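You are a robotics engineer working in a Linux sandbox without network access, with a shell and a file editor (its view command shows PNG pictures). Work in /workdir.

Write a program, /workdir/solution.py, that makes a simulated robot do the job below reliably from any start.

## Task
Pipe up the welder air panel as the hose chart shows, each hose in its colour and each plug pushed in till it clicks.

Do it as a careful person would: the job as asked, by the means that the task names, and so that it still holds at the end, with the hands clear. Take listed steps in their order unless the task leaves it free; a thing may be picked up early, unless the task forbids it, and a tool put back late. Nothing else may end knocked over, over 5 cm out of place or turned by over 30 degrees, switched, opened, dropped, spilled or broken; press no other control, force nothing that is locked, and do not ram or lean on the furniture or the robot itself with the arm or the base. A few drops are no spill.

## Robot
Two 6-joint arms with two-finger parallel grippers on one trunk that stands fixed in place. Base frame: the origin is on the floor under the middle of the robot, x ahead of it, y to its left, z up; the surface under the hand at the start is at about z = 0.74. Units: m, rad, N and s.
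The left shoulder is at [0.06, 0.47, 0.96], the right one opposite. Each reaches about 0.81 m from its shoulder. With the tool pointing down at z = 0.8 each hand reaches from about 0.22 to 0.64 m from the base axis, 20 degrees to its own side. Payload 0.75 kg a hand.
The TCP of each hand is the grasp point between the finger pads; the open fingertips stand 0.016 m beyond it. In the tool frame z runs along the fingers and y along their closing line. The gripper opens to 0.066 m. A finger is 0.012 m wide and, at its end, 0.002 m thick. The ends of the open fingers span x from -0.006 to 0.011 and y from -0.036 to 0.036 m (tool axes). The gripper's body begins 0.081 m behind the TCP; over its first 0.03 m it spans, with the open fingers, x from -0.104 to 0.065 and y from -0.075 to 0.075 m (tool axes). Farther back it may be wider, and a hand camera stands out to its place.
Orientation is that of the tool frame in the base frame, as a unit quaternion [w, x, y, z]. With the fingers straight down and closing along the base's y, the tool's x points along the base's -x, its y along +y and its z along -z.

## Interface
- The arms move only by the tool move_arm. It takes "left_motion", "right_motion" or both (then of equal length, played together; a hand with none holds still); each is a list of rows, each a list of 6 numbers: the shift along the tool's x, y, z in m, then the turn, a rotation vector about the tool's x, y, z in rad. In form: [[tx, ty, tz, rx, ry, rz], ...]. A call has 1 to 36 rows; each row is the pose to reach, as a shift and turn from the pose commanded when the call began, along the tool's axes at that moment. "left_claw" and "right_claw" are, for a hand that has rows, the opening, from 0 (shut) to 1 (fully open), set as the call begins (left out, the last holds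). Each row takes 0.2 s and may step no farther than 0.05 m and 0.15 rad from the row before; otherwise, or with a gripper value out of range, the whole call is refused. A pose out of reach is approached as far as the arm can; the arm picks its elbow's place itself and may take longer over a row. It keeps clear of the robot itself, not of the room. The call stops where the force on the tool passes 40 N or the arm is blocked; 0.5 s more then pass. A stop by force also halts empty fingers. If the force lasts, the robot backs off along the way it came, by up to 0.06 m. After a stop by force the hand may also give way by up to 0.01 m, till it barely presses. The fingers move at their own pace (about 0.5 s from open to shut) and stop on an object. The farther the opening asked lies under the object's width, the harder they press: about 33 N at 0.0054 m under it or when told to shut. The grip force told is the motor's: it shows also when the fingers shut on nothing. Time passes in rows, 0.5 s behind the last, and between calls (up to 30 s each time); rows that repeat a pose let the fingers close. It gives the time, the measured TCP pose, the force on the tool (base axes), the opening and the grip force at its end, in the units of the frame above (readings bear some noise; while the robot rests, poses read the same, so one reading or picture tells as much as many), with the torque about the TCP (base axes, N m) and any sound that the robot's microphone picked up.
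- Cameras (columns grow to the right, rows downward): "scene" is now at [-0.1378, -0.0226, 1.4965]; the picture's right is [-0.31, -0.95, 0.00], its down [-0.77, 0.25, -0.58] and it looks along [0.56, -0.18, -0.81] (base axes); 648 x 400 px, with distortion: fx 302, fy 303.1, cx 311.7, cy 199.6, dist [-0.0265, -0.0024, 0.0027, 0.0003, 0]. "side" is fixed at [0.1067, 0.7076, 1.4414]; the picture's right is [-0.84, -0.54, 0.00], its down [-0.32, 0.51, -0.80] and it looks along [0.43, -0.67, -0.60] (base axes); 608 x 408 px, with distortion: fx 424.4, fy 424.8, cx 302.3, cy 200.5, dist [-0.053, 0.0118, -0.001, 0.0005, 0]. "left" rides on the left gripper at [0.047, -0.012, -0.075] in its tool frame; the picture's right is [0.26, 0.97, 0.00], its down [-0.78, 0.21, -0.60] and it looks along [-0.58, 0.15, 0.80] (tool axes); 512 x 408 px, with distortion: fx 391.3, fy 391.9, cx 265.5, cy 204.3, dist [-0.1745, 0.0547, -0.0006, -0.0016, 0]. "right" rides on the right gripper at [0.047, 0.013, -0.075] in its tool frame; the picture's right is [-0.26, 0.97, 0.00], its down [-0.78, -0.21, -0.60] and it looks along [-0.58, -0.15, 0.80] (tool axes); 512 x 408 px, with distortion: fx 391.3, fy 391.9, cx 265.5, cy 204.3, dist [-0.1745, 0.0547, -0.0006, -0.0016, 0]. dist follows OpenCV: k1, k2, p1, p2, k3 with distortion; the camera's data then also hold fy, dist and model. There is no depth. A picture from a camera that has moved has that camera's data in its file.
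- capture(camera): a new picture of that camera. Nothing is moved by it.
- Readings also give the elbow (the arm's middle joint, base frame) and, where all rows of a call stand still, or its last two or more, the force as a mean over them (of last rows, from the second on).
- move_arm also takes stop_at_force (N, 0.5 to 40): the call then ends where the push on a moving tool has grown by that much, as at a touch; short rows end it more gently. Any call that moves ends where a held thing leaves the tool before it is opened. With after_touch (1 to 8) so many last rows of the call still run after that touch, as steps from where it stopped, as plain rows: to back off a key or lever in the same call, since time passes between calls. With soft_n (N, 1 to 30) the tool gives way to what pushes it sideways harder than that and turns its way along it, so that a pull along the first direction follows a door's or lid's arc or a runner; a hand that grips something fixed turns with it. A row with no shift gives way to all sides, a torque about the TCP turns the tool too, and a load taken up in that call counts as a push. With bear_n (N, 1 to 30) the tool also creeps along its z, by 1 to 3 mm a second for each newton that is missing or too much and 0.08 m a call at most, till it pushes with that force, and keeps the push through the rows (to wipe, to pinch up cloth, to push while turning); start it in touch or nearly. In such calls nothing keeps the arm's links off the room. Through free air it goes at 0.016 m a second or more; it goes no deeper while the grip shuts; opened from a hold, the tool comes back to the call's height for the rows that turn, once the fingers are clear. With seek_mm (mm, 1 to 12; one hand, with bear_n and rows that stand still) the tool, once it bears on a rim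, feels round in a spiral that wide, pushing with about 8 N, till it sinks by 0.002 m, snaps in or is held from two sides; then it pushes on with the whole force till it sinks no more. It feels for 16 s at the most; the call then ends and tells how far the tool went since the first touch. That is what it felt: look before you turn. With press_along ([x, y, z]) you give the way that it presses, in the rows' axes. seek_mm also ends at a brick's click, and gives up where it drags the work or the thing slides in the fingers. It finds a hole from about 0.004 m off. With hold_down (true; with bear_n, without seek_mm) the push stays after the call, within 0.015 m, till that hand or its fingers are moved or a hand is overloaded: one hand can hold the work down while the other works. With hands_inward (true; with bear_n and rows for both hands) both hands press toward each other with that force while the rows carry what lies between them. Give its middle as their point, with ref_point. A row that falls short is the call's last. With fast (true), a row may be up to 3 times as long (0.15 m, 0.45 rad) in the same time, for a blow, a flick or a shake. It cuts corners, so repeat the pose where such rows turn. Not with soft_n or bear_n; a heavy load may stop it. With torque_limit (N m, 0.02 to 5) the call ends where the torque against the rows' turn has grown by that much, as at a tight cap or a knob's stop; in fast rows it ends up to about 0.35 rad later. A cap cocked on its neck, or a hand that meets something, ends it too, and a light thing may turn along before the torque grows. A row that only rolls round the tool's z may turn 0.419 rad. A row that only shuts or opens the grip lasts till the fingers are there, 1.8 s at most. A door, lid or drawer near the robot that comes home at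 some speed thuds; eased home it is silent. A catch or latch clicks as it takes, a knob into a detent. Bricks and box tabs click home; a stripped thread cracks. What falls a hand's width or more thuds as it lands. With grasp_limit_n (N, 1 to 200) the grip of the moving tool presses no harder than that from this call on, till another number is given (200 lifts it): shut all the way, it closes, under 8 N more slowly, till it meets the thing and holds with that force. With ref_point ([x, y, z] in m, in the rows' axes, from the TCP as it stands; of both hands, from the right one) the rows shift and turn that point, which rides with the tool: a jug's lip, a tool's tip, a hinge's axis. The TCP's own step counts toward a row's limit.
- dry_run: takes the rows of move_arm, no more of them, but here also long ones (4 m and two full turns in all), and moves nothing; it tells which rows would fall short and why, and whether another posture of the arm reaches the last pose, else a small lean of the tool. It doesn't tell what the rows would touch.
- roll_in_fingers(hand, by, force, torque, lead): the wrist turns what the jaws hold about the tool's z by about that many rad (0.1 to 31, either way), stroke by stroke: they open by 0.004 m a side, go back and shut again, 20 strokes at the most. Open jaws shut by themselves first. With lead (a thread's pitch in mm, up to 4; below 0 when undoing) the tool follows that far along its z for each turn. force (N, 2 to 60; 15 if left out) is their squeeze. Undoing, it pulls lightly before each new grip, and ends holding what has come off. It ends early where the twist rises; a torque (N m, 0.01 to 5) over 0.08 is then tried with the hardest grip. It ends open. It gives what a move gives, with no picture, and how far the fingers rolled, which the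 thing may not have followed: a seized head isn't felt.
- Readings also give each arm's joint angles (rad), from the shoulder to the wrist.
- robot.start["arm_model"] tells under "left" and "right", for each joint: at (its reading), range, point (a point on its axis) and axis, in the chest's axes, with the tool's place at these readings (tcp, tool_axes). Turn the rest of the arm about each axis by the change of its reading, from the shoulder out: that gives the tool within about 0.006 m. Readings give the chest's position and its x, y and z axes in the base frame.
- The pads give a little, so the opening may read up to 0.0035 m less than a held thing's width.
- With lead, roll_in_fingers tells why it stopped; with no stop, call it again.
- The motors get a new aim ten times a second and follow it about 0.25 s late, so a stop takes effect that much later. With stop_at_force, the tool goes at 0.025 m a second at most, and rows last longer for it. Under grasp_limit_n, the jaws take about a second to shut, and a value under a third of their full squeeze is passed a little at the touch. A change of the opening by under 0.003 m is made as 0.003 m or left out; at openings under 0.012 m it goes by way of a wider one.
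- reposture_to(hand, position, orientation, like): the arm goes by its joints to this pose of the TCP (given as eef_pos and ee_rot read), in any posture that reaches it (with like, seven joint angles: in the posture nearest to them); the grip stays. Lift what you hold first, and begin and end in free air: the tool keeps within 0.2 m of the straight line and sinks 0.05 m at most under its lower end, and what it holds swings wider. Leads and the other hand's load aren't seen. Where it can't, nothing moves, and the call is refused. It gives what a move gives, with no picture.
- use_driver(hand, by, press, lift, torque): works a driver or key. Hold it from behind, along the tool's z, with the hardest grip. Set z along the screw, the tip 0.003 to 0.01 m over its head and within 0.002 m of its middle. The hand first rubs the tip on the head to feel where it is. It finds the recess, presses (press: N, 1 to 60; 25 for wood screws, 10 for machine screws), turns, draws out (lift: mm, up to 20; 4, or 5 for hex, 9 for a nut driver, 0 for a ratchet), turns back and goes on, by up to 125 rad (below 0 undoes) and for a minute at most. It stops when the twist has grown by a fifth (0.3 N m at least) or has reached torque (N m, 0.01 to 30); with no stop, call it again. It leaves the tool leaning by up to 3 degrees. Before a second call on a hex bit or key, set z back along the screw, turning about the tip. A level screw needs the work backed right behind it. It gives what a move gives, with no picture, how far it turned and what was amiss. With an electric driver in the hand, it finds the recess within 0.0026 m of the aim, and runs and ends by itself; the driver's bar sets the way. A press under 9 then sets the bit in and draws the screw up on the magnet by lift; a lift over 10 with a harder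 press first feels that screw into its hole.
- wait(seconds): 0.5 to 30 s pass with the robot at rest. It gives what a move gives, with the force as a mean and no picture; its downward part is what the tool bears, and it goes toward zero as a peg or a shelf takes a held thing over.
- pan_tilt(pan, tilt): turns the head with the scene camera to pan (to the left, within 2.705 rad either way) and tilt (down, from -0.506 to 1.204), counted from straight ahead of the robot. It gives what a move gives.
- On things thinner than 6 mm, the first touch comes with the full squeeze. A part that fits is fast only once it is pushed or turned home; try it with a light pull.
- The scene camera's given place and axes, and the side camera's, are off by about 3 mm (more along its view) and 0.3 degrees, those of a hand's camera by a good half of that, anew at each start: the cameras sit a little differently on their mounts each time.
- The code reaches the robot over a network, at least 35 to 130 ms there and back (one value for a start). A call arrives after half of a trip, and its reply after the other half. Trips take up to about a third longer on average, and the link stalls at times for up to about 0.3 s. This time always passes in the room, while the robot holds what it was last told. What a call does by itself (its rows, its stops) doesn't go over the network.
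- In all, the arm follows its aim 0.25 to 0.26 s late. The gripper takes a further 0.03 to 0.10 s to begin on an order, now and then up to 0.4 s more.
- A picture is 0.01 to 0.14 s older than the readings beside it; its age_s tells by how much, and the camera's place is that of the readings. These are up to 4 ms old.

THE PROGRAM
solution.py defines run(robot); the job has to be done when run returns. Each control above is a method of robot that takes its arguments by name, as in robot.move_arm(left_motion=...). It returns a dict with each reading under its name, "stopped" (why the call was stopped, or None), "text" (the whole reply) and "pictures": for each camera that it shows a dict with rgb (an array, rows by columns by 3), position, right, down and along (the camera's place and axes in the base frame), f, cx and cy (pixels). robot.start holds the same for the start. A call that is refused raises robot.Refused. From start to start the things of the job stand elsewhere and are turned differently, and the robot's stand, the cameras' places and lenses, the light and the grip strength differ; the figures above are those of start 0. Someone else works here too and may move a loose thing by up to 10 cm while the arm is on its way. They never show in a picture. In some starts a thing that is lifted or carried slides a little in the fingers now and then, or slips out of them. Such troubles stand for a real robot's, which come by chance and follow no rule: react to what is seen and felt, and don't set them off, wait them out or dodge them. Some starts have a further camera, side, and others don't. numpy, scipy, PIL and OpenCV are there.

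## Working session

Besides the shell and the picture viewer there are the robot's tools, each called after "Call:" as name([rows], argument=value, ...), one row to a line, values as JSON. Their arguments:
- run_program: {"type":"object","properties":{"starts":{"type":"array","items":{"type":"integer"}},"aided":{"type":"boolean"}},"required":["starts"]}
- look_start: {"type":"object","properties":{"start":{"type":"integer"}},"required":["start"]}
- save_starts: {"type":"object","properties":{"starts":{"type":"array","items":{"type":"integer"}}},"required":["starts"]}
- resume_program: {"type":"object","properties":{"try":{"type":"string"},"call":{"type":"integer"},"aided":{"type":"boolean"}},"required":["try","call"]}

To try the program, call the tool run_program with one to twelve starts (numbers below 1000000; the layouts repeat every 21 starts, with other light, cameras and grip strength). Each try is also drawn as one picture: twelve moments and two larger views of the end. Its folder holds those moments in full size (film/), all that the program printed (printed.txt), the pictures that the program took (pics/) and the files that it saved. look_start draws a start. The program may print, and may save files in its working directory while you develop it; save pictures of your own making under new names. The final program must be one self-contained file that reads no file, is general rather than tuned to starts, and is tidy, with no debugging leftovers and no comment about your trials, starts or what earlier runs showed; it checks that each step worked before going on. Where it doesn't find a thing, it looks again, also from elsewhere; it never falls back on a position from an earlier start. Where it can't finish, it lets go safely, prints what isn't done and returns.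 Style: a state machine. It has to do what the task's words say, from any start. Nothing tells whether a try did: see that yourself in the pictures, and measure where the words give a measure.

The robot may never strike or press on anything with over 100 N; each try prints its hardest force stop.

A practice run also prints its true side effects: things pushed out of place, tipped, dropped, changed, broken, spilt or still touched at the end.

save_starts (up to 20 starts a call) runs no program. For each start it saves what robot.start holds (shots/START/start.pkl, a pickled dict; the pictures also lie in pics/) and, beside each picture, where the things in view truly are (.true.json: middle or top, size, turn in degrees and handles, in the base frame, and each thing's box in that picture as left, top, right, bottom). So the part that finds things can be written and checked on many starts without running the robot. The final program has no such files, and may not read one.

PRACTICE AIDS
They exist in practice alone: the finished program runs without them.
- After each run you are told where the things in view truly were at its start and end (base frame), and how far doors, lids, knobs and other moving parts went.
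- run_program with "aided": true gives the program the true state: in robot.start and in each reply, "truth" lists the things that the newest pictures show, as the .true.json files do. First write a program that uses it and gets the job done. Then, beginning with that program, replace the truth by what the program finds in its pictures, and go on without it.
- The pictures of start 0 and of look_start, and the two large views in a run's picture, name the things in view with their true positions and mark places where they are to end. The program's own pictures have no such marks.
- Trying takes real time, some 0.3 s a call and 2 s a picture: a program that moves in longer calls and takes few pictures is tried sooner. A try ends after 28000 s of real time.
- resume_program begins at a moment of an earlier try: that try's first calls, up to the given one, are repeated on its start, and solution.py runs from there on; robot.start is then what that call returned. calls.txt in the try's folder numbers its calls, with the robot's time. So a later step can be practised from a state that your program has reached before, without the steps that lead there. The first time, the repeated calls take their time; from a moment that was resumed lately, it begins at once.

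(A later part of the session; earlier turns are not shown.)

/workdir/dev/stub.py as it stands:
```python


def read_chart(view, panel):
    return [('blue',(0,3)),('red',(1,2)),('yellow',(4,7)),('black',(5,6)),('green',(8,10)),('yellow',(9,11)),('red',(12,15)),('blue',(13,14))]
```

Call:
run_program(starts=[102,103,104,105,106,107,108,109,110,111,112,113])

```text
start 102: the program ran to its end; ended at 1089 s after 781 calls; force stops 3, the hardest at 40 N; side effects: none; picture: runs/022_start102/film.png
truly, at the start (base frame, m): blue air hose middle [0.325, 0.286, 0.744]; blue hose plug middle [0.436, 0.312, 0.748], turned -89.0 degrees; blue hose plug middle [0.437, 0.264, 0.748], turned -89.0 degrees; red air hose middle [0.295, 0.431, 0.744]; red hose plug middle [0.407, 0.41, 0.748], turned -113.0 degrees; red hose plug middle [0.388, 0.366, 0.748], turned -113.0 degrees; yellow air hose middle [0.315, 0.189, 0.744]; yellow hose plug middle [0.426, 0.212, 0.748], turned -91.0 degrees; yellow hose plug middle [0.425, 0.164, 0.748], turned -91.0 degrees; black air hose middle [0.296, -0.012, 0.744]; black hose plug middle [0.404, 0.023, 0.748], turned -84.0 degrees; black hose plug middle [0.408, -0.024, 0.748], turned -84.0 degrees; green air hose middle [0.386, 0.008, 0.745]; green hose plug middle [0.487, 0.053, 0.748], turned -73.0 degrees; green hose plug middle [0.502, 0.007, 0.748], turned -72.0 degrees; yellow air hose middle [0.289, -0.239, 0.751]
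truly, at the end (base frame, m): blue air hose middle [0.443, 0.332, 0.781]; blue hose plug middle [0.539, 0.263, 0.79], turned -91.0 degrees; blue hose plug middle [0.539, 0.401, 0.79], turned -89.0 degrees; red air hose middle [0.431, 0.331, 0.77]; red hose plug middle [0.539, 0.359, 0.79], turned -90.0 degrees; red hose plug middle [0.539, 0.305, 0.79], turned -90.0 degrees; yellow air hose middle [0.435, 0.146, 0.773]; yellow hose plug middle [0.538, 0.221, 0.79], turned -89.0 degrees; yellow hose plug middle [0.539, 0.071, 0.79], turned -91.0 degrees; black air hose middle [0.433, 0.14, 0.776]; black hose plug middle [0.539, 0.113, 0.79], turned -90.0 degrees; black hose plug middle [0.539, 0.167, 0.79], turned -89.0 degrees; green air hose middle [0.432, -0.025, 0.774]; green hose plug middle [0.539, -0.067, 0.79], turned 90.0 degrees; green hose plug middle [0.538, 0.029, 0.79], turned 91.0 degrees; yellow air hose middle [0.439, -0.067, 0.781]
ALL seated 16 setbacks 9 clock 1089 real 1464

start 103: the program ran to its end; ended at 899 s after 662 calls; force stops 3, the hardest at 40 N; side effects: none; picture: runs/022_start103/film.png
truly, at the start (base frame, m): blue air hose middle [0.288, 0.278, 0.744]; blue hose plug middle [0.396, 0.316, 0.748], turned -83.0 degrees; blue hose plug middle [0.401, 0.268, 0.748], turned -83.0 degrees; red air hose middle [0.371, 0.433, 0.744]; red hose plug middle [0.483, 0.414, 0.748], turned -112.0 degrees; red hose plug middle [0.465, 0.37, 0.748], turned -112.0 degrees; yellow air hose middle [0.283, 0.205, 0.744]; yellow hose plug middle [0.395, 0.218, 0.748], turned -96.0 degrees; yellow hose plug middle [0.39, 0.17, 0.748], turned -96.0 degrees; black air hose middle [0.332, -0.041, 0.744]; black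 hose plug middle [0.424, 0.022, 0.748], turned -69.0 degrees; black hose plug middle [0.445, -0.022, 0.748], turned -69.0 degrees; green air hose middle [0.38, 0.114, 0.744]; green hose plug middle [0.477, 0.173, 0.748], turned -71.0 degrees; green hose plug middle [0.493, 0.127, 0.748], turned -71.0 degrees; yellow air hose middle [0.37, -0.179, 0.744]
truly, at the end (base frame, m): blue air hose middle [0.443, 0.331, 0.783]; blue hose plug middle [0.539, 0.263, 0.79], turned -90.0 degrees; blue hose plug middle [0.538, 0.4, 0.79], turned -89.0 degrees; red air hose middle [0.43, 0.331, 0.77]; red hose plug middle [0.539, 0.359, 0.79], turned -90.0 degrees; red hose plug middle [0.539, 0.305, 0.79], turned -90.0 degrees; yellow air hose middle [0.447, 0.146, 0.782]; yellow hose plug middle [0.539, 0.071, 0.79], turned -91.0 degrees; yellow hose plug middle [0.539, 0.221, 0.79], turned -89.0 degrees; black air hose middle [0.43, 0.14, 0.769]; black hose plug middle [0.538, 0.167, 0.79], turned -91.0 degrees; black hose plug middle [0.538, 0.113, 0.79], turned -90.0 degrees; green air hose middle [0.437, -0.02, 0.778]; green hose plug middle [0.539, -0.067, 0.79], turned -92.0 degrees; green hose plug middle [0.539, 0.029, 0.79], turned -90.0 degrees; yellow air hose middle [0.432, -0.069, 0.77]
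ALL seated 16 setbacks 2 clock 899 real 1171

start 104: the program ran to its end; ended at 1071 s after 778 calls; force stops 3, the hardest at 40 N; side effects: none; picture: runs/022_start104/film.png
truly, at the start (base frame, m): blue air hose middle [0.352, 0.183, 0.744]; blue hose plug middle [0.455, 0.227, 0.748], turned -77.0 degrees; blue hose plug middle [0.467, 0.183, 0.748], turned -81.0 degrees; red air hose middle [0.277, 0.243, 0.744]; red hose plug middle [0.369, 0.313, 0.748], turned -64.0 degrees; red hose plug middle [0.386, 0.267, 0.748], turned -64.0 degrees; yellow air hose middle [0.321, 0.11, 0.744]; yellow hose plug middle [0.431, 0.134, 0.748], turned -91.0 degrees; yellow hose plug middle [0.431, 0.086, 0.748], turned -91.0 degrees; black air hose middle [0.306, -0.129, 0.744]; black hose plug middle [0.41, -0.084, 0.748], turned -79.0 degrees; black hose plug middle [0.42, -0.131, 0.748], turned -79.0 degrees; green air hose middle [0.306, -0.005, 0.744]; green hose plug middle [0.415, 0.026, 0.748], turned -86.0 degrees; green hose plug middle [0.418, -0.022, 0.748], turned -86.0 degrees; yellow air hose middle [0.321, -0.277, 0.746]
truly, at the end (base frame, m): blue air hose middle [0.442, 0.231, 0.78]; blue hose plug middle [0.538, 0.163, 0.79], turned -91.0 degrees; blue hose plug middle [0.538, 0.301, 0.79], turned -89.0 degrees; red air hose middle [0.431, 0.23, 0.769]; red hose plug middle [0.539, 0.259, 0.79], turned -90.0 degrees; red hose plug middle [0.539, 0.205, 0.79], turned -90.0 degrees; yellow air hose middle [0.446, 0.046, 0.782]; yellow hose plug middle [0.539, -0.029, 0.79], turned -90.0 degrees; yellow hose plug middle [0.539, 0.121, 0.79], turned -89.0 degrees; black air hose middle [0.43, 0.029, 0.779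]; black hose plug middle [0.539, 0.013, 0.79], turned 90.0 degrees; black hose plug middle [0.538, 0.067, 0.79], turned 90.0 degrees; green air hose middle [0.431, -0.12, 0.774]; green hose plug middle [0.539, -0.071, 0.79], turned -89.0 degrees; green hose plug middle [0.539, -0.167, 0.79], turned -89.0 degrees; yellow air hose middle [0.43, -0.167, 0.784]
ALL seated 16 setbacks 7 clock 1071 real 1445

start 105: the program ran to its end; ended at 1460 s after 1010 calls; force stops 12, the hardest at 40 N; side effects: none; picture: runs/022_start105/film.png
truly, at the start (base frame, m): blue air hose middle [0.273, 0.181, 0.744]; blue hose plug middle [0.351, 0.263, 0.748], turned -56.0 degrees; blue hose plug middle [0.378, 0.223, 0.748], turned -56.0 degrees; red air hose middle [0.315, 0.291, 0.744]; red hose plug middle [0.413, 0.341, 0.748], turned -70.0 degrees; red hose plug middle [0.43, 0.296, 0.748], turned -70.0 degrees; yellow air hose middle [0.285, 0.08, 0.744]; yellow hose plug middle [0.363, 0.162, 0.748], turned -56.0 degrees; yellow hose plug middle [0.39, 0.123, 0.748], turned -56.0 degrees; black air hose middle [0.383, -0.053, 0.744]; black hose plug middle [0.493, -0.024, 0.748], turned -87.0 degrees; black hose plug middle [0.495, -0.072, 0.748], turned -87.0 degrees; green air hose middle [0.356, 0.123, 0.753]; green hose plug middle [0.462, 0.094, 0.748], turned -113.0 degrees; green hose plug middle [0.443, 0.051, 0.748], turned -113.0 degrees; yellow air hose middle [0.395, -0.258, 0.744]
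truly, at the end (base frame, m): blue air hose middle [0.432, 0.283, 0.773]; blue hose plug middle [0.538, 0.351, 0.79], turned -89.0 degrees; blue hose plug middle [0.537, 0.213, 0.789], turned -90.0 degrees; red air hose middle [0.429, 0.272, 0.781]; red hose plug middle [0.539, 0.255, 0.79], turned 90.0 degrees; red hose plug middle [0.538, 0.309, 0.79], turned 90.0 degrees; yellow air hose middle [0.435, 0.096, 0.772]; yellow hose plug middle [0.539, 0.171, 0.79], turned -89.0 degrees; yellow hose plug middle [0.539, 0.021, 0.79], turned -91.0 degrees; black air hose middle [0.434, 0.087, 0.775]; black hose plug middle [0.539, 0.063, 0.79], turned -90.0 degrees; black hose plug middle [0.539, 0.117, 0.79], turned -90.0 degrees; green air hose middle [0.431, -0.078, 0.777]; green hose plug middle [0.537, -0.117, 0.79], turned 91.0 degrees; green hose plug middle [0.539, -0.021, 0.79], turned 90.0 degrees; yellow air hose middle [0.432, -0.107, 0.775]
ALL seated 16 setbacks 20 clock 1460 real 1980

start 106: the program ran to its end; ended at 1034 s after 756 calls; force stops 0; side effects: none; picture: runs/022_start106/film.png
truly, at the start (base frame, m): blue air hose middle [0.313, 0.268, 0.744]; blue hose plug middle [0.426, 0.26, 0.748], turned -106.0 degrees; blue hose plug middle [0.413, 0.214, 0.748], turned -106.0 degrees; red air hose middle [0.357, 0.376, 0.744]; red hose plug middle [0.463, 0.418, 0.748], turned -81.0 degrees; red hose plug middle [0.47, 0.37, 0.748], turned -81.0 degrees; yellow air hose middle [0.354, 0.138, 0.744]; yellow hose plug middle [0.464, 0.163, 0.748], turned -90.0 degrees; yellow hose plug middle [0.464, 0.115, 0.748], turned -90.0 degrees; black air hose middle [0.312, -0.058, 0.744]; black hose plug middle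 [0.419, -0.021, 0.748], turned -83.0 degrees; black hose plug middle [0.425, -0.068, 0.748], turned -83.0 degrees; green air hose middle [0.346, 0.037, 0.744]; green hose plug middle [0.453, 0.074, 0.748], turned -83.0 degrees; green hose plug middle [0.458, 0.027, 0.748], turned -83.0 degrees; yellow air hose middle [0.296, -0.276, 0.744]
truly, at the end (base frame, m): blue air hose middle [0.442, 0.282, 0.777]; blue hose plug middle [0.539, 0.213, 0.79], turned -90.0 degrees; blue hose plug middle [0.538, 0.351, 0.79], turned -89.0 degrees; red air hose middle [0.429, 0.273, 0.776]; red hose plug middle [0.538, 0.309, 0.79], turned -91.0 degrees; red hose plug middle [0.539, 0.255, 0.79], turned -90.0 degrees; yellow air hose middle [0.447, 0.095, 0.783]; yellow hose plug middle [0.539, 0.021, 0.79], turned -90.0 degrees; yellow hose plug middle [0.538, 0.17, 0.79], turned -89.0 degrees; black air hose middle [0.43, 0.089, 0.769]; black hose plug middle [0.538, 0.117, 0.79], turned -90.0 degrees; black hose plug middle [0.538, 0.063, 0.79], turned -90.0 degrees; green air hose middle [0.431, -0.069, 0.775]; green hose plug middle [0.539, -0.117, 0.79], turned 90.0 degrees; green hose plug middle [0.539, -0.021, 0.79], turned 91.0 degrees; yellow air hose middle [0.44, -0.116, 0.78]
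ALL seated 16 setbacks 4 clock 1034 real 1386

start 107: the program ran to its end; ended at 1335 s after 1014 calls; force stops 5, the hardest at 40 N; side effects: none; picture: runs/022_start107/film.png
truly, at the start (base frame, m): blue air hose middle [0.383, 0.117, 0.744]; blue hose plug middle [0.49, 0.154, 0.748], turned -81.0 degrees; blue hose plug middle [0.497, 0.106, 0.748], turned -81.0 degrees; red air hose middle [0.369, 0.217, 0.744]; red hose plug middle [0.473, 0.261, 0.748], turned -79.0 degrees; red hose plug middle [0.482, 0.214, 0.748], turned -79.0 degrees; yellow air hose middle [0.317, 0.027, 0.744]; yellow hose plug middle [0.415, 0.084, 0.748], turned -72.0 degrees; yellow hose plug middle [0.429, 0.038, 0.748], turned -72.0 degrees; black air hose middle [0.292, -0.138, 0.746]; black hose plug middle [0.405, -0.128, 0.748], turned -95.0 degrees; black hose plug middle [0.401, -0.17, 0.748], turned -95.0 degrees; green air hose middle [0.401, -0.112, 0.744]; green hose plug middle [0.512, -0.089, 0.748], turned -90.0 degrees; green hose plug middle [0.511, -0.137, 0.748], turned -90.0 degrees; yellow air hose middle [0.316, -0.346, 0.744]
truly, at the end (base frame, m): blue air hose middle [0.443, 0.183, 0.783]; blue hose plug middle [0.539, 0.251, 0.79], turned 90.0 degrees; blue hose plug middle [0.539, 0.113, 0.79], turned 89.0 degrees; red air hose middle [0.429, 0.183, 0.774]; red hose plug middle [0.539, 0.209, 0.79], turned -90.0 degrees; red hose plug middle [0.538, 0.155, 0.79], turned -90.0 degrees; yellow air hose middle [0.447, -0.003, 0.785]; yellow hose plug middle [0.539, 0.07, 0.79], turned 92.0 degrees; yellow hose plug middle [0.539, -0.079, 0.79], turned 89.0 degrees; black air hose middle [0.43, -0.008, 0.772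]; black hose plug middle [0.539, 0.017, 0.79], turned -90.0 degrees; black hose plug middle [0.539, -0.037, 0.79], turned -90.0 degrees; green air hose middle [0.431, -0.168, 0.773]; green hose plug middle [0.538, -0.121, 0.79], turned -90.0 degrees; green hose plug middle [0.539, -0.217, 0.79], turned -90.0 degrees; yellow air hose middle [0.44, -0.216, 0.779]
ALL seated 16 setbacks 13 clock 1335 real 1794

start 108: the program ran to its end; ended at 2100 s after 1405 calls; force stops 18, the hardest at 49 N; side effects: none; picture: runs/022_start108/film.png
truly, at the start (base frame, m): blue air hose middle [0.35, 0.272, 0.744]; blue hose plug middle [0.462, 0.258, 0.748], turned -109.0 degrees; blue hose plug middle [0.447, 0.213, 0.748], turned -109.0 degrees; red air hose middle [0.386, 0.437, 0.744]; red hose plug middle [0.496, 0.411, 0.748], turned -116.0 degrees; red hose plug middle [0.476, 0.368, 0.748], turned -116.0 degrees; yellow air hose middle [0.304, 0.116, 0.744]; yellow hose plug middle [0.41, 0.156, 0.748], turned -82.0 degrees; yellow hose plug middle [0.416, 0.109, 0.748], turned -82.0 degrees; black air hose middle [0.361, -0.022, 0.747]; black hose plug middle [0.473, -0.021, 0.748], turned -104.0 degrees; black hose plug middle [0.461, -0.068, 0.748], turned -104.0 degrees; green air hose middle [0.38, 0.101, 0.747]; green hose plug middle [0.49, 0.11, 0.748], turned -95.0 degrees; green hose plug middle [0.486, 0.062, 0.748], turned -95.0 degrees; yellow air hose middle [0.3, -0.203, 0.744]
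truly, at the end (base frame, m): blue air hose middle [0.443, 0.281, 0.786]; blue hose plug middle [0.539, 0.351, 0.79], turned 91.0 degrees; blue hose plug middle [0.539, 0.213, 0.79], turned 90.0 degrees; red air hose middle [0.429, 0.282, 0.773]; red hose plug middle [0.539, 0.309, 0.79], turned -90.0 degrees; red hose plug middle [0.538, 0.255, 0.79], turned -90.0 degrees; yellow air hose middle [0.447, 0.094, 0.779]; yellow hose plug middle [0.539, 0.021, 0.79], turned -91.0 degrees; yellow hose plug middle [0.538, 0.17, 0.79], turned -89.0 degrees; black air hose middle [0.465, 0.085, 0.779]; black hose plug middle [0.498, 0.11, 0.793], turned -38.0 degrees; black hose plug middle [0.533, 0.063, 0.789], turned -93.0 degrees; green air hose middle [0.44, -0.069, 0.784]; green hose plug middle [0.538, -0.117, 0.79], turned -90.0 degrees; green hose plug middle [0.538, -0.021, 0.79], turned -89.0 degrees; yellow air hose middle [0.432, -0.117, 0.772]
NOT seated 14 setbacks 50 clock 2100 real 2714

start 109: the program ran to its end; ended at 1030 s after 798 calls; force stops 5, the hardest at 40 N; side effects: none; picture: runs/022_start109/film.png
truly, at the start (base frame, m): blue air hose middle [0.329, 0.33, 0.744]; blue hose plug middle [0.436, 0.371, 0.748], turned -81.0 degrees; blue hose plug middle [0.443, 0.323, 0.748], turned -81.0 degrees; red air hose middle [0.343, 0.455, 0.744]; red hose plug middle [0.453, 0.482, 0.748], turned -88.0 degrees; red hose plug middle [0.455, 0.434, 0.748], turned -88.0 degrees; yellow air hose middle [0.289, 0.261, 0.744]; yellow hose plug middle [0.402, 0.264, 0.748], turned -101.0 degrees; yellow hose plug middle [0.392, 0.218, 0.748], turned -100.0 degrees; black air hose middle [0.309, 0.066, 0.744];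 black hose plug middle [0.419, 0.092, 0.748], turned -89.0 degrees; black hose plug middle [0.42, 0.044, 0.748], turned -89.0 degrees; green air hose middle [0.394, 0.183, 0.745]; green hose plug middle [0.473, 0.263, 0.748], turned -91.0 degrees; green hose plug middle [0.47, 0.214, 0.748], turned -93.0 degrees; yellow air hose middle [0.305, -0.153, 0.744]
truly, at the end (base frame, m): blue air hose middle [0.442, 0.382, 0.78]; blue hose plug middle [0.539, 0.313, 0.79], turned -91.0 degrees; blue hose plug middle [0.538, 0.45, 0.79], turned -89.0 degrees; red air hose middle [0.43, 0.383, 0.77]; red hose plug middle [0.538, 0.409, 0.79], turned -90.0 degrees; red hose plug middle [0.539, 0.355, 0.79], turned -90.0 degrees; yellow air hose middle [0.434, 0.195, 0.772]; yellow hose plug middle [0.538, 0.271, 0.79], turned -90.0 degrees; yellow hose plug middle [0.538, 0.121, 0.79], turned -91.0 degrees; black air hose middle [0.433, 0.194, 0.775]; black hose plug middle [0.538, 0.163, 0.79], turned -90.0 degrees; black hose plug middle [0.539, 0.217, 0.79], turned -91.0 degrees; green air hose middle [0.453, -0.011, 0.77]; green hose plug middle [0.539, 0.079, 0.79], turned -90.0 degrees; green hose plug middle [0.538, -0.017, 0.79], turned -92.0 degrees; yellow air hose middle [0.439, -0.018, 0.782]
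ALL seated 16 setbacks 6 clock 1030 real 1385

start 110: the program ran to its end; ended at 2124 s after 1336 calls; force stops 2, the hardest at 40 N; side effects: none; picture: runs/022_start110/film.png
truly, at the start (base frame, m): blue air hose middle [0.304, 0.158, 0.744]; blue hose plug middle [0.415, 0.183, 0.748], turned -90.0 degrees; blue hose plug middle [0.415, 0.135, 0.748], turned -90.0 degrees; red air hose middle [0.314, 0.238, 0.744]; red hose plug middle [0.422, 0.275, 0.748], turned -84.0 degrees; red hose plug middle [0.427, 0.227, 0.748], turned -84.0 degrees; yellow air hose middle [0.287, 0.011, 0.744]; yellow hose plug middle [0.388, 0.061, 0.748], turned -76.0 degrees; yellow hose plug middle [0.399, 0.014, 0.748], turned -76.0 degrees; black air hose middle [0.318, -0.149, 0.744]; black hose plug middle [0.43, -0.134, 0.748], turned -95.0 degrees; black hose plug middle [0.426, -0.181, 0.748], turned -95.0 degrees; green air hose middle [0.398, -0.092, 0.744]; green hose plug middle [0.509, -0.067, 0.748], turned -89.0 degrees; green hose plug middle [0.509, -0.115, 0.748], turned -89.0 degrees; yellow air hose middle [0.381, -0.385, 0.748]
truly, at the end (base frame, m): blue air hose middle [0.442, 0.181, 0.781]; blue hose plug middle [0.538, 0.113, 0.79], turned -91.0 degrees; blue hose plug middle [0.538, 0.25, 0.79], turned -89.0 degrees; red air hose middle [0.43, 0.181, 0.77]; red hose plug middle [0.539, 0.209, 0.79], turned -91.0 degrees; red hose plug middle [0.537, 0.155, 0.79], turned -90.0 degrees; yellow air hose middle [0.437, -0.005, 0.767]; yellow hose plug middle [0.538, 0.071, 0.79], turned -91.0 degrees; yellow hose plug middle [0.539, -0.079, 0.79], turned -91.0 degrees; black air hose middle [0.389, 0.018,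 0.767]; black hose plug middle [0.386, -0.017, 0.751], turned 78.0 degrees; black hose plug middle [0.537, -0.037, 0.79], turned -90.0 degrees; green air hose middle [0.437, -0.169, 0.782]; green hose plug middle [0.539, -0.217, 0.79], turned -90.0 degrees; green hose plug middle [0.539, -0.121, 0.79], turned -89.0 degrees; yellow air hose middle [0.432, -0.218, 0.777]
NOT seated 14 setbacks 54 clock 2124 real 2609

start 111: the program ran to its end; ended at 2108 s after 1584 calls; force stops 13, the hardest at 45 N; side effects: none; picture: runs/022_start111/film.png
truly, at the start (base frame, m): blue air hose middle [0.324, 0.179, 0.744]; blue hose plug middle [0.435, 0.201, 0.748], turned -91.0 degrees; blue hose plug middle [0.435, 0.153, 0.748], turned -91.0 degrees; red air hose middle [0.283, 0.332, 0.744]; red hose plug middle [0.396, 0.32, 0.748], turned -108.0 degrees; red hose plug middle [0.381, 0.275, 0.748], turned -108.0 degrees; yellow air hose middle [0.397, 0.081, 0.744]; yellow hose plug middle [0.508, 0.104, 0.748], turned -91.0 degrees; yellow hose plug middle [0.507, 0.056, 0.748], turned -91.0 degrees; black air hose middle [0.388, -0.097, 0.744]; black hose plug middle [0.501, -0.082, 0.748], turned -95.0 degrees; black hose plug middle [0.497, -0.13, 0.748], turned -95.0 degrees; green air hose middle [0.302, 0.002, 0.744]; green hose plug middle [0.415, 0.002, 0.748], turned -102.0 degrees; green hose plug middle [0.405, -0.045, 0.748], turned -102.0 degrees; yellow air hose middle [0.307, -0.292, 0.747]
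truly, at the end (base frame, m): blue air hose middle [0.442, 0.231, 0.782]; blue hose plug middle [0.539, 0.163, 0.79], turned -90.0 degrees; blue hose plug middle [0.538, 0.301, 0.79], turned -89.0 degrees; red air hose middle [0.43, 0.23, 0.77]; red hose plug middle [0.537, 0.259, 0.79], turned -90.0 degrees; red hose plug middle [0.538, 0.205, 0.79], turned -90.0 degrees; yellow air hose middle [0.436, 0.045, 0.767]; yellow hose plug middle [0.539, 0.121, 0.79], turned -89.0 degrees; yellow hose plug middle [0.538, -0.029, 0.79], turned -91.0 degrees; black air hose middle [0.403, -0.017, 0.753]; black hose plug middle [0.539, 0.013, 0.79], turned -90.0 degrees; black hose plug middle [0.46, -0.063, 0.748], turned -87.0 degrees; green air hose middle [0.324, -0.182, 0.748]; green hose plug middle [0.427, -0.236, 0.748], turned 77.0 degrees; green hose plug middle [0.44, -0.156, 0.748], turned 90.0 degrees; yellow air hose middle [0.307, -0.292, 0.747]
NOT seated 6 setbacks 46 clock 2108 real 3128

start 112: the program ran to its end; ended at 1000 s after 753 calls; force stops 3, the hardest at 40 N; side effects: none; picture: runs/022_start112/film.png
truly, at the start (base frame, m): blue air hose middle [0.273, 0.274, 0.744]; blue hose plug middle [0.373, 0.327, 0.748], turned -74.0 degrees; blue hose plug middle [0.386, 0.281, 0.748], turned -74.0 degrees; red air hose middle [0.382, 0.425, 0.744]; red hose plug middle [0.493, 0.401, 0.748], turned -114.0 degrees; red hose plug middle [0.473, 0.357, 0.748], turned -114.0 degrees; yellow air hose middle [0.401, 0.172, 0.744]; yellow hose plug middle [0.512, 0.197, 0.748], turned -90.0 degrees; yellow hose plug middle [0.512, 0.149, 0.748], turned -90.0 degrees; black air hose middle [0.363, -0.006, 0.744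]; black hose plug middle [0.474, 0.016, 0.748], turned -91.0 degrees; black hose plug middle [0.473, -0.032, 0.748], turned -91.0 degrees; green air hose middle [0.315, 0.095, 0.744]; green hose plug middle [0.423, 0.128, 0.748], turned -85.0 degrees; green hose plug middle [0.427, 0.08, 0.748], turned -85.0 degrees; yellow air hose middle [0.333, -0.206, 0.744]
truly, at the end (base frame, m): blue air hose middle [0.442, 0.331, 0.781]; blue hose plug middle [0.538, 0.263, 0.79], turned -91.0 degrees; blue hose plug middle [0.537, 0.4, 0.79], turned -89.0 degrees; red air hose middle [0.43, 0.33, 0.769]; red hose plug middle [0.538, 0.359, 0.79], turned -89.0 degrees; red hose plug middle [0.538, 0.305, 0.79], turned -90.0 degrees; yellow air hose middle [0.435, 0.146, 0.774]; yellow hose plug middle [0.539, 0.221, 0.79], turned -89.0 degrees; yellow hose plug middle [0.539, 0.071, 0.79], turned -91.0 degrees; black air hose middle [0.432, 0.141, 0.777]; black hose plug middle [0.538, 0.113, 0.79], turned -91.0 degrees; black hose plug middle [0.538, 0.167, 0.79], turned -90.0 degrees; green air hose middle [0.43, -0.019, 0.772]; green hose plug middle [0.538, 0.029, 0.79], turned -90.0 degrees; green hose plug middle [0.538, -0.067, 0.79], turned -90.0 degrees; yellow air hose middle [0.44, -0.064, 0.78]
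ALL seated 16 setbacks 4 clock 1000 real 1327

start 113: the program ran to its end; ended at 1072 s after 792 calls; force stops 1, the hardest at 40 N; side effects: none; picture: runs/022_start113/film.png
truly, at the start (base frame, m): blue air hose middle [0.382, 0.161, 0.744]; blue hose plug middle [0.496, 0.162, 0.748], turned -102.0 degrees; blue hose plug middle [0.486, 0.115, 0.748], turned -102.0 degrees; red air hose middle [0.363, 0.281, 0.744]; red hose plug middle [0.467, 0.327, 0.748], turned -78.0 degrees; red hose plug middle [0.477, 0.28, 0.748], turned -78.0 degrees; yellow air hose middle [0.278, 0.004, 0.747]; yellow hose plug middle [0.382, 0.051, 0.749], turned -77.0 degrees; yellow hose plug middle [0.39, 0.004, 0.748], turned -79.0 degrees; black air hose middle [0.383, -0.116, 0.744]; black hose plug middle [0.496, -0.127, 0.748], turned -108.0 degrees; black hose plug middle [0.481, -0.172, 0.748], turned -108.0 degrees; green air hose middle [0.383, 0.006, 0.744]; green hose plug middle [0.497, 0.007, 0.748], turned -103.0 degrees; green hose plug middle [0.487, -0.04, 0.748], turned -102.0 degrees; yellow air hose middle [0.272, -0.395, 0.744]
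truly, at the end (base frame, m): blue air hose middle [0.442, 0.181, 0.781]; blue hose plug middle [0.538, 0.113, 0.79], turned -90.0 degrees; blue hose plug middle [0.538, 0.25, 0.79], turned -89.0 degrees; red air hose middle [0.43, 0.181, 0.77]; red hose plug middle [0.539, 0.209, 0.79], turned -91.0 degrees; red hose plug middle [0.538, 0.155, 0.79], turned -90.0 degrees; yellow air hose middle [0.447, -0.005, 0.783]; yellow hose plug middle [0.539, -0.078, 0.79], turned -92.0 degrees; yellow hose plug middle [0.538, 0.07, 0.79], turned -89.0 degrees; black air hose middle [0.431, -0.009, 0.768]; black hose plug middle [0.539, 0.017, 0.79], turned -90.0 degrees; black hose plug middle [0.539, -0.037, 0.789], turned -90.0 degrees; green air hose middle [0.43, -0.169, 0.773]; green hose plug middle [0.537, -0.121, 0.79], turned -90.0 degrees; green hose plug middle [0.538, -0.217, 0.79], turned -90.0 degrees; yellow air hose middle [0.44, -0.216, 0.781]
ALL seated 16 setbacks 9 clock 1072 real 1456
```

```bash
cd /workdir; ls; ls runs | tail -30; wc -l src/*; cat build.sh; cat dev/t.sh
```

```text
build.sh
dev
pics
runs
shots
solution.py
src
src_008
src_010
src_012
src_016
src_017
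src_018
src_020
src_022
start0
020_start94
020_start95
020_start96
020_start97
020_start98
020_start99
021_start211
021_start214
021_start216
021_start220
021_start222
021_start224
021_start228
021_start243
021_start264
021_start285
021_start306
021_start327
022_start102
022_start103
022_start104
022_start105
022_start106
022_start107
022_start108
022_start109
022_start110
022_start111
022_start112
022_start113
   242 src/a_base.py
    96 src/b_panel.py
   340 src/b_plug.py
    57 src/b_sheet.py
   318 src/c_arm.py
   523 src/d_plan.py
   561 src/e_job.py
  2137 total
#!/bin/bash
# usage: build.sh LIMIT [extra files]   (dev build)   |   build.sh final
cd /workdir
if [ "$1" = final ]; then cat src/[a-z]_*.py > solution.py; exit; fi
L=$1; shift
python - "$L" "$@" <<'P'
import sys,glob
s=''.join(open(f).read() for f in sorted(glob.glob('src/[a-z]_*.py')))
if 'def read_chart' not in s: s+=open('dev/stub.py').read()
s+=open('dev/tail.py').read().replace('LIMIT_PLACEHOLDER',sys.argv[1]).replace('EXTRA_PLACEHOLDER',''.join(open(f).read() for f in sys.argv[2:]))
open('solution.py','w').write(s); compile(s,'s','exec')
P
#!/bin/bash
python tr.py "$@" | sed 's/\]o0/]/; s/ \[[0-9]* [a-z]* [-0-9.]* s[0-9.]*\]//g' | cut -c1-150
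```

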